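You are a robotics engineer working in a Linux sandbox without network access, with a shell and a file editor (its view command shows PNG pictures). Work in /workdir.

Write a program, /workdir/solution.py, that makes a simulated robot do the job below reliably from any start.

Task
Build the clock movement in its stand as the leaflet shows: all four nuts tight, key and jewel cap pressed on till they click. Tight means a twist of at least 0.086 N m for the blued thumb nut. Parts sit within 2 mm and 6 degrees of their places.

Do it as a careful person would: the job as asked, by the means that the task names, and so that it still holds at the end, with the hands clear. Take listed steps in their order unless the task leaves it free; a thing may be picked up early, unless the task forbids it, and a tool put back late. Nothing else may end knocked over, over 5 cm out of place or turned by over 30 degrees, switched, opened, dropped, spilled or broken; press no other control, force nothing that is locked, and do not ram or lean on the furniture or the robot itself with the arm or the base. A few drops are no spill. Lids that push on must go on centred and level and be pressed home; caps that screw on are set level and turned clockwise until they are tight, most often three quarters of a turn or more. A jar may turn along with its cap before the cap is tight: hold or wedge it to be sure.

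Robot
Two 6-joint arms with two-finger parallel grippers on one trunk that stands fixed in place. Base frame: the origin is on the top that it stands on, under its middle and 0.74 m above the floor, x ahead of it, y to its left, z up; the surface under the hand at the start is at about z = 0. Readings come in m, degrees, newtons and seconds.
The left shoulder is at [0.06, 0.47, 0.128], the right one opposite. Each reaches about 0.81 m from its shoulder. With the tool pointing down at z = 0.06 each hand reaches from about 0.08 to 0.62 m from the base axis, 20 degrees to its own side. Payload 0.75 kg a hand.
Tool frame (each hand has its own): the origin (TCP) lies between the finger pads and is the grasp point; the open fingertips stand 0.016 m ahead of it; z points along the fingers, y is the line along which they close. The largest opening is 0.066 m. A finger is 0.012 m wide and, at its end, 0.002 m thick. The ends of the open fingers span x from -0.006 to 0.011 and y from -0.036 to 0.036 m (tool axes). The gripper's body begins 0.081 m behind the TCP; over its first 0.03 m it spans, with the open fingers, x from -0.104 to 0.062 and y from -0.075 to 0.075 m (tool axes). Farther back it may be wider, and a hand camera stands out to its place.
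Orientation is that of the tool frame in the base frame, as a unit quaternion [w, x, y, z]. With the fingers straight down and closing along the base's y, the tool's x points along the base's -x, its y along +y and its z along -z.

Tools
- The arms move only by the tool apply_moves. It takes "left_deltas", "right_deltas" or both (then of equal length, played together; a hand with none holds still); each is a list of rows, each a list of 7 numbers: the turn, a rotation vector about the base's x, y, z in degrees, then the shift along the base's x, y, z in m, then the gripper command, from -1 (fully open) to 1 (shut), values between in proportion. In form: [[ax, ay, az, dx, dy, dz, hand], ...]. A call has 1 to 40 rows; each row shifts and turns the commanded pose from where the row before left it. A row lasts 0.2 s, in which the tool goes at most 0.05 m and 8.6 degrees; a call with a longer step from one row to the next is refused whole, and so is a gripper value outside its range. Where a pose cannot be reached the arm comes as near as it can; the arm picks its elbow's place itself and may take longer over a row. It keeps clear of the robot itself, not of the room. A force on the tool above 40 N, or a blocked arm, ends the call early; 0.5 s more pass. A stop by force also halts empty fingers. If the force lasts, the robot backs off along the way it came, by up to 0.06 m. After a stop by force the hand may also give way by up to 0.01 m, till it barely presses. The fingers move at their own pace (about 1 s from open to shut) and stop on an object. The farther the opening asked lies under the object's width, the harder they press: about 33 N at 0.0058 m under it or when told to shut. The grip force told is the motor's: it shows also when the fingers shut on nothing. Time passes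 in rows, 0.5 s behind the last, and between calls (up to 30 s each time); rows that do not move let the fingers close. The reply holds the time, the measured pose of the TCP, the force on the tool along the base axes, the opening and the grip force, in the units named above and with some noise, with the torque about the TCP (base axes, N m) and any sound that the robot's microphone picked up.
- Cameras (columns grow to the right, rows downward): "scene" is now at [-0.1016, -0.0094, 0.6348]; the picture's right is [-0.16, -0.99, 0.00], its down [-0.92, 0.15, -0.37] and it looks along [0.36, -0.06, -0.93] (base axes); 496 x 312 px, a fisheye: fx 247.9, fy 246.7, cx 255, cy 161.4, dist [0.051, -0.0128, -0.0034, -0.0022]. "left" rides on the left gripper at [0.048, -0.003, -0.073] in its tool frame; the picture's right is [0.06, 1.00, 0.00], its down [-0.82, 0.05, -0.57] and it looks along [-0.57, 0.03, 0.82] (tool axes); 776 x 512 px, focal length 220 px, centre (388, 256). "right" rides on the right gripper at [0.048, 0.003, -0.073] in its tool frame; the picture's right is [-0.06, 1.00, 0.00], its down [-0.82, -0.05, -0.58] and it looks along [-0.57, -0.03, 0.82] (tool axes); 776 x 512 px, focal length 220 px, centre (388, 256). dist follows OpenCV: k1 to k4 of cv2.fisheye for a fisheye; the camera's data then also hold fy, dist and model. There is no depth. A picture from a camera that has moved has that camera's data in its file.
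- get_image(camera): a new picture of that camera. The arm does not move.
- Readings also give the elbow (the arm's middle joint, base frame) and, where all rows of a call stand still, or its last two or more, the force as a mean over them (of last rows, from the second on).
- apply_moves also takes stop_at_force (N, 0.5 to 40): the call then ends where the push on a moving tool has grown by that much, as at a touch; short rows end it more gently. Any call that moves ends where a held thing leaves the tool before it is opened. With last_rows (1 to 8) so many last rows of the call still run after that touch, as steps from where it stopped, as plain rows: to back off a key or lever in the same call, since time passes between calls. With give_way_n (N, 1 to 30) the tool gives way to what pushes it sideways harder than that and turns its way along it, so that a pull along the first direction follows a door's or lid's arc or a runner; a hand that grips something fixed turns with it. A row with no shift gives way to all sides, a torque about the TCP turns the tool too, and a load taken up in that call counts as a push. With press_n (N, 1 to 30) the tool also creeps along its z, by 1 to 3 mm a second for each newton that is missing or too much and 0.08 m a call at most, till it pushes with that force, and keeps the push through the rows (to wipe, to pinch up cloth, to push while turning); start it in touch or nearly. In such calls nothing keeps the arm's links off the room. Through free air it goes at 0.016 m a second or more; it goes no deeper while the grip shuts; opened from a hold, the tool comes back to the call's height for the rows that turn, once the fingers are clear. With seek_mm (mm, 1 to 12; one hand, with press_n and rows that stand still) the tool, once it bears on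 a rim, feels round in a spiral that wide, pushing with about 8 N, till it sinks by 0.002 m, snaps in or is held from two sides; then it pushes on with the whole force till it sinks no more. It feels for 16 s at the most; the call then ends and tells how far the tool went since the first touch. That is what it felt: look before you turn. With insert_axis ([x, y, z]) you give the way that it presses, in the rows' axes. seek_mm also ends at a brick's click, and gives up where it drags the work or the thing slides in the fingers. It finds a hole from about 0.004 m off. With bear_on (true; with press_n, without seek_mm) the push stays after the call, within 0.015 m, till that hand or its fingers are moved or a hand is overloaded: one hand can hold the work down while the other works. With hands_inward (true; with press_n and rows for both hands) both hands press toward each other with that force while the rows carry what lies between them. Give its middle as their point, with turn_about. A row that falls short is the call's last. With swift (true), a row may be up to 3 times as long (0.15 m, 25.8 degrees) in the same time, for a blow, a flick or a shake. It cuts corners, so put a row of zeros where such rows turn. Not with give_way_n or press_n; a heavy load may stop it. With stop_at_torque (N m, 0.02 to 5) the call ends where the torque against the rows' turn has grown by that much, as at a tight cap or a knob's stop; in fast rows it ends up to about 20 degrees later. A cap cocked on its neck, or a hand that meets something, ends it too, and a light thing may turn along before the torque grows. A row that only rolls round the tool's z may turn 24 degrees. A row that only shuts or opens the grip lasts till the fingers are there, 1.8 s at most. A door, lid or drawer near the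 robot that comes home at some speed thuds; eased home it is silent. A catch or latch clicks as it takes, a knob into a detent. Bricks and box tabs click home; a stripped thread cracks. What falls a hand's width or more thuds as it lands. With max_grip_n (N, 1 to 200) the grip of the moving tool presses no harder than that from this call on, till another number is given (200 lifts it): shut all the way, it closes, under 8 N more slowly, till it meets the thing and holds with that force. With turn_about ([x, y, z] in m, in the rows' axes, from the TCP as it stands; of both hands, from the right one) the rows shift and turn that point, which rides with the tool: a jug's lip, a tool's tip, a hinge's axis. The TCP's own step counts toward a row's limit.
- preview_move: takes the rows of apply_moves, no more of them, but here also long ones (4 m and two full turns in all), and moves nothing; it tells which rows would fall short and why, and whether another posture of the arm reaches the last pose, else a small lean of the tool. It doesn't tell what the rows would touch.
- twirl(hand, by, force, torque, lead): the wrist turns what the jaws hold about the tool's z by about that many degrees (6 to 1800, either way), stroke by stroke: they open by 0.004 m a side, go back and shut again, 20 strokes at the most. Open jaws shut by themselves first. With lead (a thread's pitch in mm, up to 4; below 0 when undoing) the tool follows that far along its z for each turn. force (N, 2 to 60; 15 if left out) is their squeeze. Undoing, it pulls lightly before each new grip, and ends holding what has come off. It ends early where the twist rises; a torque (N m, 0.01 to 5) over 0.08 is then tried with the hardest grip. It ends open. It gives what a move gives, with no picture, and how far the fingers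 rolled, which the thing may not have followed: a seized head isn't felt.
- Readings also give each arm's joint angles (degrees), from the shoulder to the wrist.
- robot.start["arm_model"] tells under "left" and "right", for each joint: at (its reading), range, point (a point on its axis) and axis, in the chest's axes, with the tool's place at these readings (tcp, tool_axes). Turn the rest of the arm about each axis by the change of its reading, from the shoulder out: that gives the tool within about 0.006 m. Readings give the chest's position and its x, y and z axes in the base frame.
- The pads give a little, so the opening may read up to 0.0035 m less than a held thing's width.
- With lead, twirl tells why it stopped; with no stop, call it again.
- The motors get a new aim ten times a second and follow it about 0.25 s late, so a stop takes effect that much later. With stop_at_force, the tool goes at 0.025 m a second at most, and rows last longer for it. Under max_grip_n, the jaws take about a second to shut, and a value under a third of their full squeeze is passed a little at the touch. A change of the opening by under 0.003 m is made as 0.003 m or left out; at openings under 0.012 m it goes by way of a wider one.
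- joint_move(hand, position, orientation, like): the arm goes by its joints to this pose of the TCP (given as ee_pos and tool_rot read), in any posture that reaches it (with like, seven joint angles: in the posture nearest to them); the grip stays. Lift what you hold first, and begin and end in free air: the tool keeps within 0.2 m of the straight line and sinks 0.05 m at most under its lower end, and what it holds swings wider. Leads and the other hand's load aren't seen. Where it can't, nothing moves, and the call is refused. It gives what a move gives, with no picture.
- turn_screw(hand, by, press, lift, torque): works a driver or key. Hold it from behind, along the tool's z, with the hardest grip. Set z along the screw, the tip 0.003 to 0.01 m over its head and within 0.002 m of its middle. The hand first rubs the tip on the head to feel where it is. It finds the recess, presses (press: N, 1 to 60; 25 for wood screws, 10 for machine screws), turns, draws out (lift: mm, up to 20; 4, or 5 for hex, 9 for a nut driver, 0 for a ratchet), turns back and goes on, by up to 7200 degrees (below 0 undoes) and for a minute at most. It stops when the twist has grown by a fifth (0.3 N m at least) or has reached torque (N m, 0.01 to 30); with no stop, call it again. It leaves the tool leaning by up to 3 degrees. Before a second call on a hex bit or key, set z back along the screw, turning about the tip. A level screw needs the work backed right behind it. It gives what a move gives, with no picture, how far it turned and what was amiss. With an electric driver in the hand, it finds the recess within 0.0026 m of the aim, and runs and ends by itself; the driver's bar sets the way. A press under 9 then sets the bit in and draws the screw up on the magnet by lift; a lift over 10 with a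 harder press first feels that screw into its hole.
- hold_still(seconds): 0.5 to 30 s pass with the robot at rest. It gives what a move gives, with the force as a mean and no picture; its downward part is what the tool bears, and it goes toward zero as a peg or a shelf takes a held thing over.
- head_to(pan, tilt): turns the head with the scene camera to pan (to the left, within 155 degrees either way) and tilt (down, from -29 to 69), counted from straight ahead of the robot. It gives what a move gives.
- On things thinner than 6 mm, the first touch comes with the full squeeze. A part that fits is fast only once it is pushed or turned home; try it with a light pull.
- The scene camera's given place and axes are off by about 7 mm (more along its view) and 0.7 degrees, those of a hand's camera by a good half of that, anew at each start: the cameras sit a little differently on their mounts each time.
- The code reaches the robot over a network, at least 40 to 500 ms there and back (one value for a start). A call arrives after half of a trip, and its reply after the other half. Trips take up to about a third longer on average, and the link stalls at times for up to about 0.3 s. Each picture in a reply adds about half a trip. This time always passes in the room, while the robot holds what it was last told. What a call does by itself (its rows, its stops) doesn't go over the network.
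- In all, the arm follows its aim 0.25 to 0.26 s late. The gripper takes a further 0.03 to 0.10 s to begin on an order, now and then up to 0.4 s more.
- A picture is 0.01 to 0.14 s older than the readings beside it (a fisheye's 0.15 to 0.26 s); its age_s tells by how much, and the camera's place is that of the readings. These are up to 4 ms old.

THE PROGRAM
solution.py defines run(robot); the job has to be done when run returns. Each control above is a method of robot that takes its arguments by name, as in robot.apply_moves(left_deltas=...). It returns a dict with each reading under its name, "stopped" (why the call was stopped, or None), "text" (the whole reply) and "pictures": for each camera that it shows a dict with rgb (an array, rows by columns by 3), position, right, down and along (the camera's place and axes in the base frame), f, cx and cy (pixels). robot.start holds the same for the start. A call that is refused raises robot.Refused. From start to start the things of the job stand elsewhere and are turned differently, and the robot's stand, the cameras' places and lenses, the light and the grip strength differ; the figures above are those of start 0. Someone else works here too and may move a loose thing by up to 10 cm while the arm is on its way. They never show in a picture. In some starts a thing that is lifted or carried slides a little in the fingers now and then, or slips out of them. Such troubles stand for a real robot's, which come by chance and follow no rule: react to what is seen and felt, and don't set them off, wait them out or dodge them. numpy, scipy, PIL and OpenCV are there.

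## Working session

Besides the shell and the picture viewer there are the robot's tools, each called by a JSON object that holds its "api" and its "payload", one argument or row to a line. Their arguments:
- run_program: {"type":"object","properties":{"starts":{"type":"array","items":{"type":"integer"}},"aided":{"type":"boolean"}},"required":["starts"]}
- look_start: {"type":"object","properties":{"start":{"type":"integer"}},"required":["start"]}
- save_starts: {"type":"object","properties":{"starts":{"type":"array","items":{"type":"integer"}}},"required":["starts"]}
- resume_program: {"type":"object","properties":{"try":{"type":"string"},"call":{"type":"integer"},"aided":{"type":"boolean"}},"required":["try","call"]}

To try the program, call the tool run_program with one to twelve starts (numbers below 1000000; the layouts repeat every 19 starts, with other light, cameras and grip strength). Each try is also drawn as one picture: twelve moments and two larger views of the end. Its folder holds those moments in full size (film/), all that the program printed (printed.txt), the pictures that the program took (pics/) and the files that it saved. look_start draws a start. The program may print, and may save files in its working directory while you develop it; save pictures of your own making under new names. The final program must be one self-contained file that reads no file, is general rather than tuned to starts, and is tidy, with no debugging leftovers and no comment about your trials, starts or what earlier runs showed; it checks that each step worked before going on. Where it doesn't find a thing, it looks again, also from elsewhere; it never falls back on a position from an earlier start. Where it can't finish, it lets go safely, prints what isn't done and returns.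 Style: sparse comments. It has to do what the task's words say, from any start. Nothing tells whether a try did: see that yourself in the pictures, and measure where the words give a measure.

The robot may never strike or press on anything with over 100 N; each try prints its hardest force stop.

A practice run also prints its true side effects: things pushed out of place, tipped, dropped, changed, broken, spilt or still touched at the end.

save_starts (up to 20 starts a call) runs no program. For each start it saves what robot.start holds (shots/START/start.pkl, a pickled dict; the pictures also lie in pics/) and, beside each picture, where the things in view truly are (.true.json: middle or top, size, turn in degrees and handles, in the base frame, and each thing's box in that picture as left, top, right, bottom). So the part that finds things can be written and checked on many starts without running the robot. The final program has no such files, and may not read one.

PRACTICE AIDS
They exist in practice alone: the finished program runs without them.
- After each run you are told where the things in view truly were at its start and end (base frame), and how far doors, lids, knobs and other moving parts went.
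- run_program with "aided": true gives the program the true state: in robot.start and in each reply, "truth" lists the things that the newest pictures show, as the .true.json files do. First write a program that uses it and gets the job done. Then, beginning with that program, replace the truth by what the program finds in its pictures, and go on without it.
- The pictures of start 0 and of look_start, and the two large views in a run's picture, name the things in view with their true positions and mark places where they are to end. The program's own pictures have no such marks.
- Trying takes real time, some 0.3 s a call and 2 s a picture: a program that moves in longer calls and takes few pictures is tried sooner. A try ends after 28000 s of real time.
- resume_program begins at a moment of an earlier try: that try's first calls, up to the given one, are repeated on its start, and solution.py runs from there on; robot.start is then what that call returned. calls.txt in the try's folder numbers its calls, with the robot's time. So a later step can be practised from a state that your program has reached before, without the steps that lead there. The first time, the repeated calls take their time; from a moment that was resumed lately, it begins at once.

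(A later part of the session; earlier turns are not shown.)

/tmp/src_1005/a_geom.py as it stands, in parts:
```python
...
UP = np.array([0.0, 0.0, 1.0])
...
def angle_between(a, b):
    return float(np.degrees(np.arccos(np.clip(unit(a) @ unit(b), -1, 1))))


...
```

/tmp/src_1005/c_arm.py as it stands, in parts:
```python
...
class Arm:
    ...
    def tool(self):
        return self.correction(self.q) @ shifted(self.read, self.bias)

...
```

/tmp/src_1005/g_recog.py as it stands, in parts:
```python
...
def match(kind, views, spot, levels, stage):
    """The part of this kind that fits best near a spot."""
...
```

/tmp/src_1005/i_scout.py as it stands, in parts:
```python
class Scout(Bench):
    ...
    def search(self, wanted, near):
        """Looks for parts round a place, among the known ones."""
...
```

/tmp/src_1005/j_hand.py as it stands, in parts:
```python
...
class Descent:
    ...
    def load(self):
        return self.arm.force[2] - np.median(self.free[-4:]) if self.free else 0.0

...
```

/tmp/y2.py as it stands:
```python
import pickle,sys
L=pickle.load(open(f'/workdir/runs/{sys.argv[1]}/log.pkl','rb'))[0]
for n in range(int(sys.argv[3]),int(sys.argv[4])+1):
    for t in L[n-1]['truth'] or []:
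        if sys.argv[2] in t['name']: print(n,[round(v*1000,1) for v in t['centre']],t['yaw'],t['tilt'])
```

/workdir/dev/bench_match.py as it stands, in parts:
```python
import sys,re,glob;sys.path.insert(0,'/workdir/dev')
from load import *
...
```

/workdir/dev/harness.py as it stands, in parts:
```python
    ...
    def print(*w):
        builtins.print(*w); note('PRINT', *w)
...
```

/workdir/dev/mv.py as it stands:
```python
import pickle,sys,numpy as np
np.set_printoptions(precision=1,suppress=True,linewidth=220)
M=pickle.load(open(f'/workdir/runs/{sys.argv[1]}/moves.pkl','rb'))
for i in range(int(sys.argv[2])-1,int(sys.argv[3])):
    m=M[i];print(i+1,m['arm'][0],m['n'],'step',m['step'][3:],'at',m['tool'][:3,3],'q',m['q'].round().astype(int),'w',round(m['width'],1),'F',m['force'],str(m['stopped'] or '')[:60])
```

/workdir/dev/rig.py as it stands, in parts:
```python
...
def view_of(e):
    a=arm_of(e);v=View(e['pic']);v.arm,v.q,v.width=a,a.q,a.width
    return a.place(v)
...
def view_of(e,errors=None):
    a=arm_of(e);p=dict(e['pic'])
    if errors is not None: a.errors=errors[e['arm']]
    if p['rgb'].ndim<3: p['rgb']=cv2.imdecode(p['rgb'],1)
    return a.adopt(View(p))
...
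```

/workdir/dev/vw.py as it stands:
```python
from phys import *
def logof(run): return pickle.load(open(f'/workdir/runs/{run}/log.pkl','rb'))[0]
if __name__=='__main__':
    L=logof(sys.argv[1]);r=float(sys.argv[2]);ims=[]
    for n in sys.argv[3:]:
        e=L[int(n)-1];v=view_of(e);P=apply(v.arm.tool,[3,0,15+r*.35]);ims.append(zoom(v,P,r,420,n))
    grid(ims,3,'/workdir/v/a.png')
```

```bash
cd /workdir; grep -n "ANCHOR\b" src/d_shapes.py src/f_plan.py | cut -c1-260; sed -n 1,166p src/d_shapes.py | grep -n -A14 "^ANCHOR" | cut -c1-220
```

```text
src/d_shapes.py:149:ANCHOR = Kind("pallet anchor", anchor_shape(), [((0, 0, z), 7.7, cost) for z, cost in ((34.6, 0), (20, 2), (13, 3), (6, 4))],
src/d_shapes.py:165:LOOSE = {ANCHOR: 15.0, KEY: 2.5}
src/d_shapes.py:166:ORDER = [BARREL, *WHEELS, ANCHOR, PILLAR, *BRIDGES, NUT, BALANCE, RATCHET, CAP, KEY]
149:ANCHOR = Kind("pallet anchor", anchor_shape(), [((0, 0, z), 7.7, cost) for z, cost in ((34.6, 0), (20, 2), (13, 3), (6, 4))],
150-              [(*PINS[4], 0, 57.7)], 360)
151-PILLAR = Kind("pillar", pillar_shape(), [((0, 0, 28), 10, 0)], [(*at, 0, 53) for at in STUDS])
152-CROSS = Kind("cross bridge", bridge_shape(ENDS, JEWELS, SPOKES + [JEWELS[:2], JEWELS[2:4], JEWELS[3:]]), BAR_GRIPS,
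153-             [(13.5, 0, 38, 57.7)], 360, (90, 270), 7.5)
154-STRAIGHT = Kind("straight bridge", bridge_shape(ENDS + [(0, 0)], [], SPOKES), BAR_GRIPS, [(*ARBOR, 38, 62)], 180, (90, 270), 12)
155-NUT = Kind("thumb nut", nut_shape(), [((0, 0, 6), 18.5, 0)], [(*at, 43, 53) for at in STUDS], entry=2.5)
156-BALANCE = Kind("balance wheel", balance_shape(), [((0, 0, 2.2), 32, 0), ((0, 0, 3.5), 32, 0.7)], [(*PINS[4], 43, 57.7)])
157-RATCHET = Kind("ratchet wheel", ratchet_shape(), [((0, 0, 5.4), 12.9, 0)], [(*ARBOR, 43, 62)])
158-CAP = Kind("jewel cap", cap_shape(), [((0, 0, 3.5), 11.5, 0)], [(*PINS[4], 53.3, 57.7)], entry=1.5, crown=8)
159-KEY = Kind("winding key", key_shape(), [((0, 0, 11), 9.5, 0), ((0, 0, 4.5), 9.5, 0.5)], [(*ARBOR, 51, 62)], 180, (0, 90, 180, 270), crown=20.1)
160-BRIDGES, WHEELS = (CROSS, STRAIGHT), (LARGE, MEDIUM, SMALL, ESCAPE)
161-UNDERSIDE_GRIPS = {BARREL: [((0, 0, 7), 46.8, 0)], NUT: [((0, 0, 8), 18.5, 0)], BALANCE: [((0, 0, 6.5), 32, 0)],
162-                   RATCHET: [((0, 0, 3.5), 29, 0)], CAP: [((0, 0, 4.5), 11.5, 0)],
163-                   **dict.fromkeys(BRIDGES, [((0, y, 3.3), 9.7, 0) for y in (-17, 17)]),
```

```bash
cd /workdir; cat dev/hv.py | head -40; timeout 200 python dev/hv.py 043_start133 104 105 106; python /tmp/y2.py 043_start133 anchor 103 107
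```

```text
from vw import *
ims=[];args=sys.argv[1:]
for a in args:
    if '_' in a: L=logof(a);continue
    e=L[int(a)-1];v=view_of(e);k=[k for k in ORDER if k.name==e['kind']][0];w=v.arm.tool@e['after']
    ims+=[draw(v,[(k.shape,w)],size=400,label=a)]
grid(ims,3,'/workdir/v/a.png')
103 [247.0, 266.0, 27.0] -11.0 0
104 [246.0, 268.0, 46.0] -11.0 1
105 [290.0, -60.0, 121.0] -91.0 2
106 [290.0, -66.0, 102.0] -155.0 11
107 [295.0, -54.0, 43.0] -86.0 8
```

View /workdir/v/a.png

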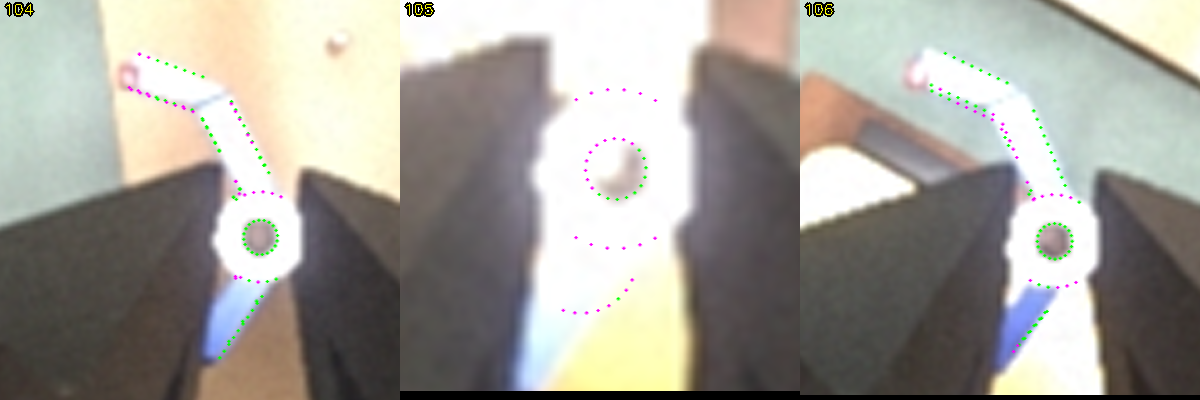

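```bash
cd /workdir; ls runs | tail -42 | tr '\n' ' '; echo; for r in runs/03[6-9]* runs/04*; do awk -v r=$(basename $r) '/ at \[/{k=$4" "$5} /follow/{ if ($6+0<0.45) print r, k, $0}' $r/notes.txt; done | cut -c1-200 | head -70; for r in runs/03[6-9]* runs/04*; do grep -c follow $r/notes.txt; done | paste -sd+ | bc
```

```text
035_start8 036_start0 036_start1 036_start13 036_start16 036_start5 036_start8 037_start106 037_start107 037_start109 037_start97 037_start98 037_start99 038_start22 038_start3 038_start41 038_start60 039_start22 039_start3 039_start41 039_start60 040_start22 040_start41 040_start60 041_start117 041_start119 041_start122 041_start124 041_start125 041_start126 042_start128 042_start129 042_start131 042_start132 042_start135 042_start137 043_start133 043_start134 043_start139 043_start140 043_start142 043_start149 
036_start0 ratchet wheel [3298s 370p 1741m]    follow 0 0.35 [ 0.2  0.7 -0. ] [-0.2  0.   0.1] [0.35 0.3  0.32 0.29 0.26 0.29 0.3  0.33 0.36]
036_start13 pillar at [3436s 475p 1532m]    follow 0 0.42 [0. 0. 0.] [0.1 0.1 0.1] [0.42 0.42 0.42 0.35 0.13 0.15 0.41 0.21 0.29]
036_start13 cross bridge [3498s 488p 1594m]    follow 0 0.4 [0.1 0.4 0.1] [-0.3  0.  -0.2] [0.4  0.4  0.35 0.37 0.27 0.38 0.4  0.35]
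036_start13 straight bridge [3536s 494p 1641m]    follow 0.074 0.41 [0.6 0.5 0.5] [-0.8  0.2 -1. ] [0.31 0.31 0.26 0.28 0.26 0.29 0.41 0.38]
036_start13 ratchet wheel [4712s 551p 2602m]    follow 0 0.42 [ 0.   0.1 -0. ] [-0.  -0.1  0.3] [0.42 0.4  0.4  0.4  0.4  0.42 0.43 0.42]
036_start13 ratchet wheel [4716s 552p 2604m]    follow 0 0.44 [ 0.  -0.1 -0. ] [ 0.1 -0.  -0. ] [0.44 0.29 0.28 0.29 0.2  0.27 0.29 0.34 0.44]
036_start13 ratchet wheel [4722s 553p 2610m]    follow 0 0.4 [-0.  -0.2  0. ] [ 0.1  0.  -0.1] [0.4  0.4  0.4  0.34 0.22 0.23 0.17 0.4 ]
036_start5 small wheel [747s 148p 564m]    follow 0 0.43 [0.  0.2 0. ] [ 0.1  0.  -0.1] [0.43 0.45 0.46 0.43 0.37 0.37 0.46 0.46]
036_start5 ratchet wheel [2827s 274p 1957m]    follow 0.089 0.43 [ 0.7 -3.8 -0.2] [-1.5 -0.5 -1.7] [0.1  0.21 0.2  0.17 0.43 0.43 0.39 0.38]
036_start5 ratchet wheel [2831s 275p 1959m]    follow 0 0.38 [-0.  0. -0.] [-0.1 -0.   0.2] [0.38 0.38 0.39 0.38 0.38 0.39 0.39 0.39]
036_start5 ratchet wheel [2839s 276p 1967m]    follow 0 0.38 [-0.1  0.1  0. ] [ 0.1  0.2 -0. ] [0.38 0.37 0.36 0.37 0.31 0.3  0.3  0.32 0.38]
036_start5 ratchet wheel [2897s 277p 1996m]    follow 0 0.35 [-0.  0.  0.] [ 0.   0.1 -0. ] [0.35 0.35 0.34 0.36 0.35 0.37 0.36 0.31 0.36]
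036_start5 ratchet wheel [2902s 278p 2001m]    follow 0 0.37 [ 0.2  1.2 -0.1] [-0.3  0.1 -0.1] [0.37 0.33 0.38 0.37 0.28 0.29 0.28 0.3  0.4 ]
036_start8 large wheel [392s 89p 258m]    follow 0 0.38 [ 0.  -2.5 -0.2] [-0.4 -0.1  0. ] [0.38 0.44 0.44 0.36 0.38 0.39 0.34 0.37 0.42]
036_start8 large wheel [395s 90p 260m]    follow 0 0.44 [ 0.   3.4 -0. ] [1.1 0.  0.1] [0.44 0.44 0.44 0.44 0.48 0.44 0.45 0.48]
036_start8 escape wheel [717s 163p 604m]    follow 0.045 0.33 [-0.1 -5.7  0.3] [-0.2  0.1 -0.1] [0.27 0.33 0.33 0.33 0.23 0.31 0.3  0.25 0.3 ]
037_start109 ratchet wheel [1984s 196p 1680m]    follow 0.084 0.32 [ 1.2 -5.1 -0.4] [-1.7 -0.7 -1.5] [0.1  0.14 0.16 0.17 0.32 0.3  0.17 0.16 0.16]
037_start109 ratchet wheel [1989s 197p 1683m]    follow 0 0.35 [ 0.  -0.1 -0. ] [-0.1 -0.   0.3] [0.35 0.36 0.35 0.35 0.24 0.24 0.24 0.24 0.38]
037_start109 ratchet wheel [1994s 198p 1688m]    follow 0 0.3 [-0.1 -0.3 -0. ] [-0.1  0.1 -0.1] [0.3  0.31 0.3  0.3  0.31 0.32 0.31 0.25]
037_start97 ratchet wheel [2055s 201p 1641m]    follow 0 0.32 [ 0.1  0.1 -0. ] [0.1 0.1 0.2] [0.32 0.33 0.32 0.32 0.32 0.32 0.33 0.33]
037_start97 ratchet wheel [2058s 202p 1643m]    follow 0 0.38 [-0.  -0.3  0. ] [ 0.2 -0.   0.1] [0.38 0.28 0.27 0.3  0.21 0.22 0.26 0.27 0.4 ]
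037_start97 ratchet wheel [2067s 203p 1652m]    follow 0 0.35 [-0.1  0.5  0. ] [-0.2 -0.1 -0.1] [0.35 0.32 0.33 0.3  0.27 0.28 0.27 0.28 0.37]
037_start99 ratchet wheel [1739s 179p 1456m]    follow 0 0.36 [-0.  -0.1  0. ] [-0.   0.1  0.2] [0.36 0.3  0.3  0.31 0.23 0.25 0.29 0.3  0.37]
037_start99 ratchet wheel [1743s 180p 1459m]    follow 0 0.39 [ 0.  -0.1 -0. ] [ 0.1 -0.1  0.1] [0.39 0.34 0.39 0.39 0.29 0.31 0.37 0.38 0.39]
037_start99 ratchet wheel [1747s 181p 1463m]    follow 0 0.36 [ 0.   0.1 -0. ] [ 0.  -0.  -0.1] [0.36 0.36 0.34 0.36 0.37 0.37 0.37 0.37]
041_start117 ratchet wheel [2102s 236p 1703m]    follow 0 0.35 [ 0.1  0.2 -0. ] [0.2 0.  0.1] [0.35 0.3  0.31 0.35 0.29 0.27 0.35 0.35]
041_start117 ratchet wheel [2107s 237p 1706m]    follow 0 0.41 [-0.1 -0.1 -0. ] [0.1 0.1 0.1] [0.41 0.39 0.39 0.4  0.4  0.43 0.43 0.43]
041_start117 ratchet wheel [2110s 238p 1709m]    follow 0 0.38 [-0.1  0.4  0. ] [ 0.  -0.2 -0.2] [0.38 0.39 0.39 0.39 0.27 0.4  0.4  0.4 ]
041_start119 escape wheel [950s 192p 686m]    follow 0 0.4 [ 0.1 -0.4  0.3] [-0. -0. -0.] [0.4  0.41 0.41 0.41 0.41 0.41 0.41 0.31 0.31]
041_start119 cross bridge [1245s 234p 1050m]    follow 0 0.38 [-0.4  0.5  0.2] [-0.3 -0.1 -0.2] [0.38 0.38 0.35 0.31 0.27 0.34 0.38 0.39]
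041_start119 cross bridge [1248s 235p 1052m]    follow 0 0.43 [ 0.3 -0.5  0.1] [0.3 0.2 0.2] [0.43 0.43 0.32 0.31 0.31 0.42 0.43 0.44]
041_start119 cross bridge [1254s 236p 1059m]    follow 0 0.44 [-0.1  0.3  0.1] [-0.3  0.1 -0.2] [0.44 0.44 0.34 0.31 0.3  0.41 0.44 0.44]
041_start119 ratchet wheel [2280s 289p 1940m]    follow 0 0.44 [-0.2 -0.2  0.2] [-0. -0.  0.] [0.44 0.45 0.44 0.44 0.44 0.45 0.45 0.45]
041_start122 ratchet wheel [2102s 216p 1724m]    follow 0 0.41 [-0.1  0.3  0.1] [ 0.1  0.1 -0. ] [0.41 0.41 0.41 0.41 0.4  0.41 0.41 0.41]
041_start122 ratchet wheel [2106s 217p 1728m]    follow 0 0.42 [ 0.1 -0.  -0.1] [-0.1 -0.1  0. ] [0.42 0.42 0.42 0.42 0.35 0.37 0.38 0.38 0.42]
041_start124 ratchet wheel [2002s 183p 1615m]    follow 0 0.38 [0.1 0.3 0. ] [-0.1 -0.1  0.2] [0.38 0.38 0.37 0.37 0.17 0.38 0.38 0.38]
041_start124 ratchet wheel [2007s 184p 1617m]    follow 0 0.38 [-0.1  0.5 -0. ] [-0.1  0.1 -0. ] [0.38 0.31 0.28 0.34 0.39 0.21 0.22 0.23 0.24]
041_start124 ratchet wheel [2016s 185p 1628m]    follow 0 0.38 [ 0.2 -0.9  0.1] [ 0.4 -0.2 -0.1] [0.38 0.38 0.39 0.39 0.26 0.4  0.39 0.38]
041_start125 escape wheel [526s 87p 331m]    follow 0 0.41 [-0.3  0.2  0.3] [ 0.1 -0.  -0. ] [0.41 0.41 0.41 0.42 0.38 0.42 0.42 0.41]
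041_start125 escape wheel [535s 88p 342m]    follow 0 0.4 [ 0.2  0.  -0.2] [-0.   0.1  0.1] [0.4  0.41 0.4  0.41 0.34 0.4  0.41 0.41]
041_start125 ratchet wheel [2094s 183p 1596m]    follow 0 0.39 [-0.1 -0.4  0. ] [-0.6  0.1 -0. ] [0.39 0.39 0.39 0.39 0.38 0.4  0.39 0.38]
041_start125 ratchet wheel [2100s 184p 1598m]    follow 0 0.35 [ 0.   0.5 -0. ] [0.1 0.  0.1] [0.35 0.29 0.29 0.31 0.27 0.28 0.29 0.28 0.35]
041_start125 ratchet wheel [2105s 185p 1602m]    follow 0 0.3 [ 0.1 -0.3 -0. ] [ 0.1 -0.1  0.1] [0.3  0.3  0.21 0.3  0.33 0.3  0.29 0.21 0.2 ]
041_start125 winding key [2197s 195p 1691m]    follow 0 0.43 [ 0.  -0.5 -0.7] [-0.3  0.  -0.1] [0.43 0.43 0.43 0.4  0.3  0.28 0.25 0.24 0.16]
041_start126 ratchet wheel [3718s 487p 2514m]    follow 0.045 0.41 [ 0.  -7.6 -0. ] [-0.8  0.  -0.3] [0.28 0.41 0.41 0.4  0.4  0.41 0.41 0.42 0.37]
041_start126 ratchet wheel [3722s 488p 2517m]    follow 0 0.34 [-0.   0.3 -0. ] [-0.1  0.1  0.1] [0.34 0.34 0.18 0.34 0.22 0.23 0.25 0.36 0.35]
041_start126 ratchet wheel [3725s 489p 2521m]    follow 0 0.35 [ 0.1 -0.2  0. ] [ 0.1 -0.2 -0.1] [0.35 0.36 0.36 0.37 0.37 0.36 0.36 0.22 0.23]
042_start128 ratchet wheel [1794s 186p 1685m]    follow 0 0.39 [ 0.2 -0.1 -0.1] [-0.1 -0.2  0. ] [0.39 0.39 0.39 0.4  0.33 0.33 0.33 0.39 0.39]
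042_start129 ratchet wheel [1926s 181p 1640m]    follow 0.045 0.36 [ 0.1 -9.6  0.1] [-0.2 -0.2  0. ] [0.26 0.32 0.32 0.36 0.3  0.3  0.36 0.36 0.35]
042_start129 ratchet wheel [1934s 182p 1643m]    follow 0 0.35 [ 0.   0.3 -0.1] [ 0.1  0.3 -0.1] [0.35 0.36 0.34 0.36 0.35 0.35 0.36 0.34]
042_start129 ratchet wheel [1956s 185p 1675m]    follow 0 0.41 [ 0.1  0.5 -0. ] [-0.2 -0.1  0.1] [0.41 0.41 0.41 0.41 0.41 0.41 0.41 0.41]
042_start129 ratchet wheel [1960s 186p 1677m]    follow 0 0.34 [-0.1 -0.8  0. ] [0.3 0.1 0.1] [0.34 0.23 0.22 0.22 0.23 0.23 0.22 0.23 0.35]
042_start129 ratchet wheel [1967s 187p 1684m]    follow 0 0.37 [0.1 0.3 0. ] [-0.1  0.1  0. ] [0.37 0.33 0.33 0.34 0.23 0.28 0.3  0.33 0.37]
042_start129 winding key [2056s 197p 1757m]    follow 0 0.44 [ 0.2  0.8 -0.3] [ 0.3 -0.1 -0.1] [0.44 0.48 0.48 0.48 0.48 0.44 0.49 0.49]
042_start131 ratchet wheel [1727s 189p 1649m]    follow 0.074 0.43 [ 0.7 -6.8 -0.2] [-0.9  0.1 -1.1] [0.33 0.21 0.21 0.16 0.43 0.43 0.43 0.41]
042_start131 ratchet wheel [1732s 190p 1651m]    follow 0 0.34 [ 0.1  0.2 -0. ] [ 0.  -0.   0.3] [0.34 0.22 0.23 0.3  0.22 0.22 0.29 0.31 0.32]
042_start131 ratchet wheel [1736s 191p 1656m]    follow 0 0.32 [ 0.  -0.4  0. ] [ 0.  -0.1 -0. ] [0.32 0.3  0.27 0.32 0.19 0.15 0.23 0.24 0.32]
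042_start132 ratchet wheel [2063s 192p 1659m]    follow 0 0.44 [ 0.1  0.5 -0. ] [ 0.  -0.   0.2] [0.44 0.44 0.43 0.43 0.43 0.43 0.44 0.43]
042_start132 ratchet wheel [2067s 193p 1661m]    follow 0 0.36 [ 0.   0.1 -0. ] [-0.  -0.1 -0.1] [0.36 0.37 0.38 0.37 0.36 0.36 0.37 0.4  0.41]
042_start132 ratchet wheel [2074s 194p 1667m]    follow 0 0.35 [-0.2  0.2  0. ] [-0.3 -0.2 -0.1] [0.35 0.36 0.34 0.36 0.29 0.34 0.35 0.34 0.34]
042_start135 ratchet wheel [2029s 193p 1457m]    follow 0 0.42 [ 0.   0.5 -0. ] [-0.1 -0.   0.1] [0.42 0.3  0.33 0.29 0.26 0.3  0.31 0.33 0.43]
042_start135 ratchet wheel [2033s 194p 1460m]    follow 0 0.38 [ 0.1 -0.   0. ] [ 0.1  0.  -0.1] [0.38 0.39 0.34 0.36 0.32 0.35 0.36 0.39 0.39]
042_start137 medium wheel [476s 86p 284m]    follow 0 0.43 [-0.1  0.3  0.1] [-0.1  0.  -0.3] [0.43 0.44 0.42 0.43 0.42 0.44 0.45 0.43]
042_start137 medium wheel [481s 87p 289m]    follow 0 0.41 [ 0.1  0.1 -0.2] [-0. -0.  0.] [0.41 0.4  0.4  0.4  0.4  0.41 0.41 0.4 ]
042_start137 ratchet wheel [1885s 193p 1803m]    follow 0 0.39 [-0.1  0.4 -0. ] [0.2 0.1 0.2] [0.39 0.39 0.39 0.39 0.4  0.39 0.39 0.39]
042_start137 ratchet wheel [1889s 194p 1806m]    follow 0 0.38 [ 0.2 -0.9 -0. ] [0.1 0.  0.1] [0.38 0.33 0.33 0.32 0.23 0.3  0.32 0.33 0.4 ]
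042_start137 ratchet wheel [1895s 195p 1812m]    follow 0 0.36 [-0.1  1.  -0. ] [-0.1  0.1 -0.1] [0.36 0.32 0.31 0.32 0.33 0.34 0.33 0.33 0.35]
043_start133 escape wheel [588s 99p 354m]    follow 0 0.43 [-0.   0.3  0. ] [ 0.1 -0.1 -0. ] [0.43 0.43 0.43 0.43 0.39 0.43 0.43 0.43]
043_start133 escape wheel [592s 100p 360m]    follow 0 0.39 [ 0.2  0.6 -0.2] [ 0.1 -0.1  0. ] [0.39 0.41 0.41 0.41 0.42 0.42 0.43 0.44 0.43]
043_start133 pallet anchor [620s 105p 396m]    follow 1 0.29 [ 33.3 -10.1 -60. ] [-0.3 -0.2 -0.1] [0.19 0.23 0.24 0.24 0.23 0.24 0.23 0.23 0.2 ]bash: bc: command not found
```

```bash
cd /workdir; cat > /tmp/low.py <<'E'
import re,glob,numpy as np,collections
rows=collections.defaultdict(list)
for r in sorted(glob.glob('runs/03[6-9]*')+glob.glob('runs/04*')):
    kind=None;cur=[];direct=False;pk=[]
    L=open(r+'/notes.txt').read().split('\n')
    for i,l in enumerate(L):
        m=re.match(r'\[.*?\] ([a-z ]+) at \[',l)
        if m: kind=m.group(1);direct='direct' in l
        m=re.search(r'peck (\S+) ',l)
        if m: pk.append(float(m.group(1)))
        m=re.search(r'lower \[(.*?)\] (\S+) \[(.*?)\]',l)
        if m: cur.append([*map(float,m.group(1).split()),float(m.group(2)),*map(float,m.group(3).split())])
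        elif cur:
            a=np.array(cur);cur=[]
            if direct:
                bad=any('not on its pin' in x for x in L[i:i+7])
                rows[kind].append((r[5:],np.hypot(*a[-1,:2]),np.hypot(*a[:,:2].T).max(),np.hypot(*(a[:,4:6]-a[0,4:6]).T).max(),a[-1,2],pk[0] if pk else 0,len(pk),bad))
            pk=[]
for k,v in rows.items():
    a=np.array([x[1:7] for x in v if not x[7]])
    print(k,len(a),'endlat',np.percentile(a[:,0],[50,90,100]).round(1),'maxlat',a[:,1].max().round(1),'sideF',np.percentile(a[:,2],[50,90,100]).round(0),'h',a[:,3].max().round(1),'first peck',np.percentile(a[:,4],[0,50,90,100]).round(1))
    for x in v:
        if x[7] or x[1]>3 or x[5]>1.5: print('    ',x[0],np.round(x[1:7],1),x[7])
E
python /tmp/low.py
```

```text
spring barrel 29 endlat [0.4 0.7 1. ] maxlat 1.4 sideF [ 5. 18. 33.] h 58.8 first peck [-4.3 -2.9 -0.8 11.9]
     036_start8 [ 0.5  1.4 23.   0.8 11.9  1. ] False
     041_start122 [ 0.4  0.6 32.7  0.4  2.3 30. ] False
large wheel 29 endlat [0.6 1.4 4.7] maxlat 4.7 sideF [ 5. 11. 15.] h 30.6 first peck [-4.4 -2.9 -0.5  1.6]
     036_start13 [ 4.7  4.7 10.2 30.6 -3.6 12. ] False
     042_start128 [ 0.4  0.6 10.9  0.6  1.6  2. ] False
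medium wheel 29 endlat [0.6 1.1 7.5] maxlat 7.5 sideF [ 6. 19. 29.] h 28.6 first peck [-4.5 -2.2  2.3 10.5]
     036_start0 [ 0.9  1.4 17.5  0.3 10.5  1. ] False
     036_start16 [ 1.1  1.1 23.3  0.7  3.1  1. ] False
     036_start5 [ 7.5  7.5 11.3 28.6 -1.9  6. ] False
     042_start132 [1.3 1.3 8.8 0.7 2.1 3. ] False
     043_start149 [ 0.4  1.4 27.6  0.2  7.7  1. ] False
small wheel 29 endlat [0.7 1.2 6.9] maxlat 6.9 sideF [ 7. 14. 20.] h 27.8 first peck [-4.5 -3.3 -0.6  1.4]
     041_start122 [ 6.9  6.9 18.9 27.8 -3.5  8. ] False
escape wheel 31 endlat [0.6 1.5 4.7] maxlat 4.7 sideF [ 6. 13. 26.] h 33.3 first peck [-4.5 -3.   0.   0.9]
     036_start8 [ 4.7  4.7  6.4 33.3  0.1  3. ] False
     041_start119 [3.4 3.4 7.  4.7 0.  0. ] False
     043_start142 [3.  3.  3.3 3.9 0.  0. ] False
pillar 100 endlat [0.6 1.  1.7] maxlat 2.1 sideF [ 6. 14. 25.] h 1.6 first peck [-4.5 -3.  -0.2  6. ]
     036_start8 [ 0.2  0.7 15.4  0.1  6.   1. ] False
     041_start122 [ 0.6  0.8 13.4 -0.2  4.6  1. ] False
     043_start149 [ 0.2  0.9  9.2 -0.5  2.5  2. ] False
cross bridge 25 endlat [0.4 0.8 1.3] maxlat 1.3 sideF [ 5. 11. 17.] h 1.8 first peck [-4.5 -3.3 -1.4 -1. ]
straight bridge 25 endlat [0.3 0.8 1.3] maxlat 1.5 sideF [ 4. 12. 16.] h 2.1 first peck [-4.4 -3.2 -1.5  2.3]
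     042_start137 [ 0.7  0.9  9.  -0.4  2.3 11. ] False
thumb nut 101 endlat [1.1 2.8 5.3] maxlat 5.3 sideF [ 5.  9. 15.] h 5.5 first peck [-4.5 -3.2 -0.4  2.4]
     036_start5 [ 5.3  5.3  3.6 -2.4 -1.   5. ] False
     041_start122 [ 3.3  3.3  6.2 -0.9  0.5  5. ] False
     042_start129 [0.8 0.8 9.9 4.5 2.4 3. ] False
     042_start135 [ 4.1  4.1  7.2  0.1 -0.1  7. ] False
     043_start142 [ 3.1  3.1  3.2  0.1 -3.5 13. ] False
     043_start142 [ 3.3  3.3  3.2 -0.8 -4.4  6. ] False
balance wheel 34 endlat [0.5 1.1 1.6] maxlat 1.7 sideF [ 5. 15. 19.] h 5.8 first peck [-4.2 -1.2  0.   2.9]
     041_start119 [ 0.4  0.6 18.7  0.2  2.1  3. ] False
     042_start132 [ 0.4  0.4 15.2  0.3  2.9  2. ] False
jewel cap 25 endlat [0.5 1.1 1.3] maxlat 1.5 sideF [4. 7. 9.] h 5.8 first peck [-4.4 -2.9 -0.7  2.2]
     041_start117 [0.3 1.  6.9 0.3 2.2 1. ] False
winding key 25 endlat [0.8 1.2 2.7] maxlat 7.0 sideF [ 4.  9. 12.] h 2.4 first peck [-4.4 -3.3 -2.3  1.6]
     043_start149 [ 1.2  1.4 10.6  0.6  1.6  7. ] False
pallet anchor 35 endlat [0.8 3.9 5.4] maxlat 6.8 sideF [ 6. 17. 22.] h 36.2 first peck [-4.5 -2.5  0.   1.2]
     036_start1 [ 4.4  4.4  0.9 36.2 -4.3 13. ] False
     036_start1 [ 4.1  4.1  6.2 27.7 -1.3  5. ] False
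     036_start1 [ 4.   4.   6.2 29.5 -3.8  5. ] False
     036_start1 [ 5.4  6.8 16.2 -0.4  0.   0. ] False
     036_start13 [3.3 3.3 3.  4.4 0.  0. ] False
     037_start109 [ 3.6  3.6  9.5 33.2 -3.4  5. ] False
     037_start98 [ 2.6  2.6 22.5 31.8 10.3  1. ] True
     043_start133 [ 7.1  7.1 11.2  2.2 -2.9  6. ] True
     043_start149 [ 4.   4.  23.6 16.3 13.3  1. ] True
ratchet wheel 25 endlat [0.5 1.2 1.8] maxlat 1.8 sideF [ 5. 11. 32.] h 9.9 first peck [-4.4 -2.6 -0.   2.5]
     042_start137 [ 0.4  0.4 10.6  1.   2.5  2. ] False
```

```bash
cd /workdir; python dev/mv.py 043_start149 396 411 | cut -c1-230; python /tmp/y2.py 043_start149 anchor 95 101
```

```text
396 l 10 step [ -7.8 -83.4 -21.8] at [ 295.5 -148.   153.5] q [ 67  47  39  12  62 148] w 6.5 F [ 4.3 -8.   4.4] 
397 l 2 step [0. 0. 0.] at [ 295.4 -148.   153. ] q [ 67  47  39  12  61 148] w 6.5 F [ 3.7 -8.   3.8] 
398 l 5 step [ 1.1 -0.9 -6. ] at [ 296.4 -147.6  147.7] q [ 68  52  29  10  70 150] w 6.5 F [-8.5 23.3 -5.4] 
399 l 5 step [ 0.6 -1.1 -6. ] at [ 296.1 -149.5  139.6] q [ 68  56  21   8  75 153] w 6.5 F [ 4.4 -9.7  3. ] 
400 l 3 step [ 0.8 -0.1 -2.9] at [ 296.2 -149.1  139.5] q [ 68  58  18   8  77 153] w 6.5 F [-5.1 13.5 -2.1] 
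401 l 3 step [ 0.7 -0.3 -2.8] at [ 297.6 -147.9  136.3] q [ 68  59  16   7  78 154] w 6.5 F [-3.3 11.3 -0.8] 
402 l 2 step [-0.1 -0.9  0. ] at [ 297.9 -148.6  136.1] q [ 68  60  14   7  79 154] w 6.5 F [-2.8  6.3  0.4] 
403 l 2 step [-0.3 -0.6  0. ] at [ 297.3 -148.6  135.9] q [ 68  60  14   7  79 154] w 6.5 F [-1.7  5.5  1.1] 
404 l 2 step [0. 0. 0.] at [ 297.4 -148.7  135.9] q [ 68  60  14   7  79 154] w 6.5 F [-2.1  5.3  1.3] 
405 l 3 step [ 0.1 -0.5 -3.6] at [ 297.2 -148.6  114.3] q [ 68  59  20   7  75 154] w 6.5 F [ 0.6 -1.2 -4.3] 
406 l 2 step [ 0.2 -0.5  0. ] at [ 297.5 -149.1  114.4] q [ 68  57  24   7  72 154] w 6.5 F [ 3.5 -7.2 -2. ] 
407 l 5 step [ 0.  0. -7.] at [ 298.8 -148.8  108.5] q [ 68  56  28   8  70 153] w 6.5 F [ 4.  -6.1 -3.4] 
408 l 5 step [ 0.  0. -7.] at [ 300.6 -148.8  101.8] q [ 68  56  29   8  68 153] w 6.5 F [ 12.8 -28.9   2.9] 
409 l 5 step [ 0.  0. -7.] at [ 300.8 -148.9  101.5] q [ 68  54  32   8  66 153] w 6.5 F [  6.8 -17.    1.9] 
410 l 5 step [ 0.  0. -7.] at [ 301.6 -149.9  101. ] q [ 68  54  33   8  65 153] w 6.5 F [ 10.1 -21.6   6.4] 
411 l 6 step [0.  0.  8.9] at [ 299.2 -148.8  107.7] q [ 68  54  32   8  66 152] w 6.5 F [-1.9  3.9 -1.1] 
95 [473.0, 85.0, 19.0] 53.0 0
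96 [475.0, 83.0, 70.0] 60.0 1
97 [291.0, -78.0, 146.0] -28.0 1
98 [284.0, -160.0, 127.0] -28.0 2
99 [286.0, -158.0, 109.0] -27.0 7
100 [282.0, -256.0, 16.0] 121.0 90
101 [282.0, -256.0, 16.0] 121.0 90
```

```bash
cd /workdir; cat dev/vw.py | head -50; cat dev/harness.py | head -70
```

```text
from phys import *
def logof(run): return pickle.load(open(f'/workdir/runs/{run}/log.pkl','rb'))[0]
if __name__=='__main__':
    L=logof(sys.argv[1]);r=float(sys.argv[2]);ims=[]
    for n in sys.argv[3:]:
        e=L[int(n)-1];v=view_of(e);P=apply(v.arm.tool,[3,0,15+r*.35]);ims.append(zoom(v,P,r,420,n))
    grid(ims,3,'/workdir/v/a.png')


import pickle, time, traceback
np.set_printoptions(precision=2, suppress=True, linewidth=200)
LOG, MOVES = [], []
_run = run


def run(robot):
    global note, print
    import builtins
    t = time.time(); out = open('notes.txt', 'w'); J = []
    def note(*w):
        builtins.print(f'[{round(time.time()-t)}s {len(LOG)}p {len(MOVES)}m]', *w, file=out, flush=True)
    def print(*w):
        builtins.print(*w); note('PRINT', *w)
    init = Job.__init__
    def patched(s, r):
        init(s, r); J.append(s)
    Job.__init__ = patched
    def look(s):
        b = J[0]; r = s.robot.get_image(camera=s.name); p = dict(r['pictures'][s.name])
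        v = s.adopt(View(p)); p['rgb'] = cv2.imencode('.png', p['rgb'][:400])[1]
        LOG.append(dict(tag='', arm=s.name, pic=p, truth=r.get('truth'), plate=b.plate.copy(), state={a.name: dict(q=a.q, read=a.read, width=a.width, errors=a.errors.copy()) for a in b.arms}))
        return v
    Arm.look = look
    call = Arm.call
    def call2(s, control, **k):
        call(s, control, **k)
        rows = np.array(k.get(s.name + '_deltas', [[0] * 7]))
        MOVES.append(dict(arm=s.name, pic=len(LOG), n=len(rows), step=rows.sum(0)[:6] * [1, 1, 1, 1e3, 1e3, 1e3], grip=s.grip, tool=s.tool, q=s.q, width=s.width, force=s.force, torque=s.torque, stopped=s.stopped))
        if s.stopped and 'twist' not in str(s.stopped) and 'torque' not in str(s.stopped): note('   STOPPED', s.name, str(s.stopped)[:90], s.tool[:3, 3].round(), s.force)
    Arm.call = call2
    follow = Hold.follow
    def follow2(s, view):
        LOG[-1].update(kind=s.kind.name, before=s.settled.copy()); follow(s, view); LOG[-1]['after'] = s.pose.copy()
    Hold.follow = follow2
    #EXTRA
    try: _run(robot)
    except Exception:
        note(traceback.format_exc()); builtins.print(traceback.format_exc()[-600:])
    finally:
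        j = J[0]; pickle.dump((j.calibration.held, j.ground.astype(np.float16)), open('state.pkl', 'wb'))
        pickle.dump((LOG, robot.start.get('truth')), open('log.pkl', 'wb')); pickle.dump(MOVES, open('moves.pkl', 'wb'))
        builtins.print('real', round(time.time() - t), 's', len(LOG), 'pics')
```

```bash
cd /workdir/dev; cat > /tmp/anc.py <<'E'
import sys; sys.path.insert(0,'/workdir/dev')
from vw import *
import glob,os,re
out=[]
for r in sorted(glob.glob('/workdir/runs/037*')+glob.glob('/workdir/runs/04*')):
    r=os.path.basename(r)
    try: L=logof(r)
    except Exception: continue
    notes={int(m.group(1)):m.group(2) for m in re.finditer(r'\[\d+s (\d+)p \d+m\]    follow (.*)',open(f'/workdir/runs/{r}/notes.txt').read())}
    for n,e in enumerate(L,1):
        if e.get('kind')=='pallet anchor':
            t=[x for x in (e['truth'] or []) if 'anchor' in x['name']]
            v=view_of(e);w=v.arm.tool@e['after'];b=v.arm.tool@e['before']
            out.append((r,n,e))
            print(r[:3],r[9:],n,'est',round(angle_between(w[:3,2],UP)),'was',round(angle_between(b[:3,2],UP)),'true',t[0].get('tilt') if t else None, re.sub(r'\s+',' ',notes.get(n,''))[:110])
pickle.dump(out,open('/tmp/anc.pkl','wb'))
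E
python - <<'E'
import pickle
L=pickle.load(open('/workdir/runs/043_start133/log.pkl','rb'))[0]
print([x for x in L[105]['truth'] if 'anchor' in x['name']])
E
```

```text
[{'name': 'pallet anchor', 'centre': [0.29, -0.066, 0.102], 'size': [0.017, 0.031, 0.037], 'yaw': -155.0, 'tilt': 11, 'foot_top_z': [0.081, 0.123]}]
```

```bash
cd /workdir/dev; timeout 400 python -u /tmp/anc.py | cut -c1-150
```

```text
037 109 102 est 72 was 73 true 71 0 0.75 [-0.3 1.1 1. ] [-0.3 -0. -0. ] [0.75 0.77 0.77 0.77 0.76 0.76 0.76 0.76]
037 109 103 est 2 was 3 true 0 0 0.8 [-0.4 -0.4 -0.2] [ 0. -0. -0.] [0.8 0.83 0.83 0.83 0.82 0.83 0.82 0.83]
037 109 104 est 2 was 2 true 2 0.045 0.85 [-0.8 2.1 0.5] [-0. -0.1 0. ] [0.81 0.85 0.84 0.84 0.84 0.84 0.84 0.85]
037 109 105 est 0 was 0 true 0 0 0.82 [-0. -0. 0.3] [-0. -0. 0.] [0.82 0.82 0.82 0.82 0.81 0.81 0.82 0.82]
037 97 100 est 1 was 3 true 2 0.045 0.73 [ 27.1 -1.4 -64.6] [1.2 0.9 0.6] [0.36 0.72 0.73 0.71 0.37 0.72 0.73 0.72 0.71]
037 97 101 est 1 was 1 true 0 0 0.92 [0. 0.1 0. ] [0. 0. 0.] [0.92 0.92 0.92 0.92 0.92 0.92 0.92 0.92]
037 97 105 est 2 was 2 true 1 0.045 0.74 [29.4 -2.4 76.2] [-0.5 0.2 -0. ] [0.56 0.74 0.59 0.82 0.59 0.57 0.81 0.75 0.74]
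037 97 106 est 1 was 1 true 0 0 0.76 [-0.2 0.1 0.1] [-0.1 0.1 0. ] [0.76 0.76 0.75 0.76 0.76 0.75 0.75 0.76]
037 97 110 est 1 was 1 true 1 0 0.75 [-0.2 -0.3 -1.5] [ 0. -0. 0.] [0.75 0.74 0.74 0.75 0.75 0.69 0.74 0.74]
037 97 111 est 0 was 1 true 0 0 0.72 [-0.2 0. -1.1] [-0. -0. -0.] [0.72 0.72 0.72 0.7 0.72 0.69 0.73 0.73]
037 97 112 est 1 was 1 true 1 0 0.73 [-0.1 0.2 -1. ] [-0.1 0. 0.1] [0.73 0.75 0.75 0.75 0.76 0.67 0.75 0.75]
037 98 104 est 6 was 2 true 1 0.045 0.82 [-0.3 -7.1 0.2] [ 0. -0. 0.] [0.76 0.82 0.83 0.82 0.8 0.82 0.83 0.82 0.81]
037 98 105 est 4 was 4 true 3 0 0.87 [ 0. 0.1 -0.1] [-0. 0. -0.] [0.87 0.88 0.87 0.87 0.87 0.87 0.87 0.87]
037 98 106 est 0 was 1 true 5 0 0.82 [-0.4 0.3 -0.1] [-0. -0. -0.] [0.82 0.83 0.83 0.83 0.83 0.83 0.83 0.83]
037 98 126 est 88 was 87 true 89 0.077 0.66 [-6.3 0.9 -1.3] [-1.5 -0.1 -1.1] [0.33 0.47 0.45 0.47 0.57 0.66 0.61 0.59 0.6 ]
037 98 127 est 11 was 10 true 12 0 0.66 [-0. 0.6 -0.1] [-0.1 -0. 0.1] [0.66 0.67 0.67 0.66 0.67 0.57 0.67 0.67]Traceback (most recent call last):
  File "/tmp/anc.py", line 13, in <module>
    v=view_of(e);w=v.arm.tool@e['after'];b=v.arm.tool@e['before']
                              ~^^^^^^^^^
KeyError: 'after'
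```

```bash
cd /workdir/dev; sed -i "s/if e.get('kind')=='pallet anchor':/if e.get('kind')=='pallet anchor' and 'after' in e:/" /tmp/anc.py; timeout 400 python -u /tmp/anc.py | tail -n +17 | sed -E 's/ \[[^]]*\] \[([0-9.]+) .*/ inplace \1/' | cut -c1-100
```

```text
037 98 149 est 89 was 93 true 88 0.108 0.78 [0.4 3.3 1.1] inplace 0.23
037 98 150 est 4 was 3 true 4 0 0.91 [-0. 0.9 -0.1] inplace 0.91
037 98 151 est 2 was 1 true 2 0 0.88 [ 0. -0.1 0.1] inplace 0.88
037 98 152 est 1 was 0 true 0 0 0.85 [ 0. -1. 0.2] inplace 0.85
037 98 153 est 1 was 1 true 2 0 0.84 [-0. 0.7 -0.3] inplace 0.84
037 98 154 est 1 was 0 true 1 0 0.82 [-0.1 0. -0.4] inplace 0.82
037 98 155 est 1 was 1 true 1 0 0.83 [0. 0. 0.1] inplace 0.83
037 99 93 est 1 was 1 true 1 0 0.75 [-0.5 -0.7 -4.9] inplace 0.75
037 99 94 est 1 was 2 true 1 0 0.71 [ 0.1 -0. 0.2] inplace 0.71
037 99 95 est 0 was 1 true 0 0 0.72 [-0.1 0. 0.2] inplace 0.72
041 117 92 est 3 was 2 true 3 0.071 0.84 inplace 0.2
041 117 93 est 5 was 5 true 5 0 0.75 [0.1 0. 0.4] inplace 0.75
041 117 94 est 0 was 1 true 0 0 0.77 [ 0.1 0. -0.1] inplace 0.77
041 119 197 est 2 was 2 true 2 0 0.78 [-0.5 -0. -1.4] inplace 0.78
041 119 198 est 3 was 3 true 3 0 0.73 [-0.1 -0. -0.3] inplace 0.73
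041 119 199 est 0 was 0 true 0 0 0.73 [0.2 0. 0.2] inplace 0.73
041 122 131 est 0 was 0 true 1 0 0.72 [-0.3 0. 0.7] inplace 0.72
041 122 132 est 0 was 0 true 1 0 0.78 [ 0.4 0.1 -0.3] inplace 0.78
041 122 133 est 1 was 0 true 0 0 0.75 [0. 0.5 0.2] inplace 0.75
041 124 92 est 1 was 1 true 1 0 0.69 [ 0.5 -1.1 3.4] inplace 0.69
041 124 93 est 4 was 3 true 5 0 0.71 inplace 0.
041 124 94 est 0 was 1 true 1 0 0.72 [ 0.1 -0.3 -0. ] inplace 0.72
041 125 92 est 2 was 1 true 2 1 0.72 inplace 0.9
041 125 93 est 2 was 1 true 1 0 0.67 inplace 0.1
041 125 94 est 1 was 1 true 0 0 0.65 [0.1 0. 0.1] inplace 0.65
041 126 98 est 1 was 0 true 1 0.06 0.64 [-3.7 -0.5 -5. ] inplace 0.56
041 126 119 est 92 was 90 true 91 1 0.73 [-24.1 -1.6 13.6] inplace 0.13
041 126 254 est 91 was 89 true 87 1 0.73 [-12.7 -2.5 9.6] inplace 0.31
041 126 255 est 3 was 2 true 2 0.065 0.78 [-2.3 4.9 0.6] inplace 0.74
041 126 256 est 5 was 5 true 4 0 0.81 [-0.2 -0. -0.1] inplace 0.81
041 126 257 est 5 was 5 true 4 0 0.78 [0.1 0.1 0.7] inplace 0.78
041 126 258 est 1 was 1 true 1 0 0.79 [-0.4 -0.1 -0.9] inplace 0.79
042 128 94 est 72 was 73 true 73 0 0.72 [0.1 0.6 2.4] inplace 0.72
042 128 95 est 2 was 3 true 2 0 0.83 inplace 0.1
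042 128 96 est 0 was 1 true 0 0 0.87 inplace 0.
042 128 97 est 0 was 2 true 0 0 0.83 [-0.2 0. 0. ] inplace 0.83
042 129 90 est 0 was 0 true 1 1 0.78 [ 2.1 0.1 11.9] inplace 0.59
042 129 91 est 2 was 2 true 2 0 0.78 [ 0.1 0. -0.1] inplace 0.78
042 129 92 est 1 was 0 true 0 0 0.8 [ 0.2 0.2 -0.2] inplace 0.8
042 131 90 est 1 was 0 true 2 0.074 0.74 inplace 0.4
042 131 91 est 1 was 1 true 1 0 0.72 [ 0.3 0.3 -0. ] inplace 0.72
042 131 92 est 1 was 1 true 0 0 0.77 [-0.4 -0. 0. ] inplace 0.77
042 132 103 est 1 was 0 true 1 1 0.68 [ 4.7 0.9 10.3] inplace 0.56
042 132 104 est 0 was 0 true 0 0 0.75 [-0.2 -0.1 -1. ] inplace 0.75
042 132 105 est 0 was 0 true 0 0 0.76 [-0.1 -0. -0.2] inplace 0.76
042 135 98 est 1 was 1 true 1 0.065 0.73 [-2.7 -0.3 -6.7] inplace 0.62
042 135 99 est 2 was 2 true 2 0 0.68 [ 0. -0.2 -0.5] inplace 0.68
042 135 100 est 1 was 1 true 1 0 0.7 [-0.2 0.6 0.2] inplace 0.7
042 137 104 est 1 was 1 true 1 1 0.75 [ 1.9 -0.2 11.4] inplace 0.56
042 137 105 est 0 was 0 true 0 0 0.78 [ 0.1 0.2 -0. ] inplace 0.78
042 137 106 est 0 was 0 true 0 0 0.76 [-0.2 -0.1 -0.4] inplace 0.76
043 133 104 est 1 was 1 true 1 0 0.61 [-0.4 0.1 -0.5] inplace 0.61
043 133 105 est 13 was 2 true 2 1 0.29 [ 33.3 -10.1 -60. ] inplace 0.19
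043 133 106 est 4 was 1 true 11 1 0.62 [-38.5 0.1 63.2] inplace 0.69
043 134 99 est 0 was 0 true 1 0 0.78 [-0.2 -0.5 -1.3] inplace 0.78
043 134 100 est 1 was 1 true 1 0 0.79 [-0.1 0.2 0.2] inplace 0.79
043 134 101 est 1 was 1 true 0 0 0.75 [-0.3 -0. -0.1] inplace 0.75
043 139 92 est 3 was 1 true 3 0.045 0.87 inplace 0.1
043 139 93 est 0 was 0 true 0 0 0.78 [-0.6 0.1 -2.8] inplace 0.78
043 139 94 est 0 was 0 true 0 0 0.82 [-0.1 0. -0.4] inplace 0.82
043 140 90 est 1 was 2 true 1 0 0.79 [ 0. -0.1 0.5] inplace 0.79
043 140 91 est 3 was 1 true 2 0 0.79 [-0.3 -0.2 1.9] inplace 0.79
043 140 92 est 1 was 1 true 0 0 0.83 [ 0.1 0.1 -0.3] inplace 0.83
043 140 93 est 0 was 1 true 1 0 0.83 [-0. 0.1 -0.2] inplace 0.83
043 142 119 est 1 was 1 true 1 0 0.61 [-0.1 -0.9 -1.2] inplace 0.61
043 142 120 est 2 was 1 true 3 0 0.72 [-0.2 -0.7 -1. ] inplace 0.72
043 142 121 est 1 was 1 true 1 0 0.69 [-0. -0.3 0.5] inplace 0.69
043 149 96 est 3 was 0 true 1 0 0.72 inplace 0.2
043 149 97 est 2 was 1 true 1 0 0.59 [0.1 0.2 0.3] inplace 0.59
043 149 98 est 7 was 3 true 2 0.045 0.7 [0.2 6.2 0.7] inplace 0.62
043 149 99 est 1 was 1 true 7 0 0.65 [ 0. -0.2 0.3] inplace 0.65
043 149 129 est 88 was 87 true 90 0 0.41 [ 0. 0.2 -0.1] inplace 0.41
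043 149 130 est 4 was 2 true 1 0.068 0.53 [ 0.5 5.8 -0.4] inplace 0.47
043 149 142 est 74 was 74 true 72 0.045 0.74 [-0.4 -0.1 3.7] inplace 0.69
043 149 143 est 1 was 1 true 3 0 0.77 [-0.5 -0.7 1. ] inplace 0.77
043 149 144 est 3 was 0 true 2 0.06 0.74 [-1.6 3.2 -1.4] inplace 0.67
043 149 145 est 1 was 1 true 1 0 0.72 [-0.1 -0.4 -0.2] inplace 0.72
```

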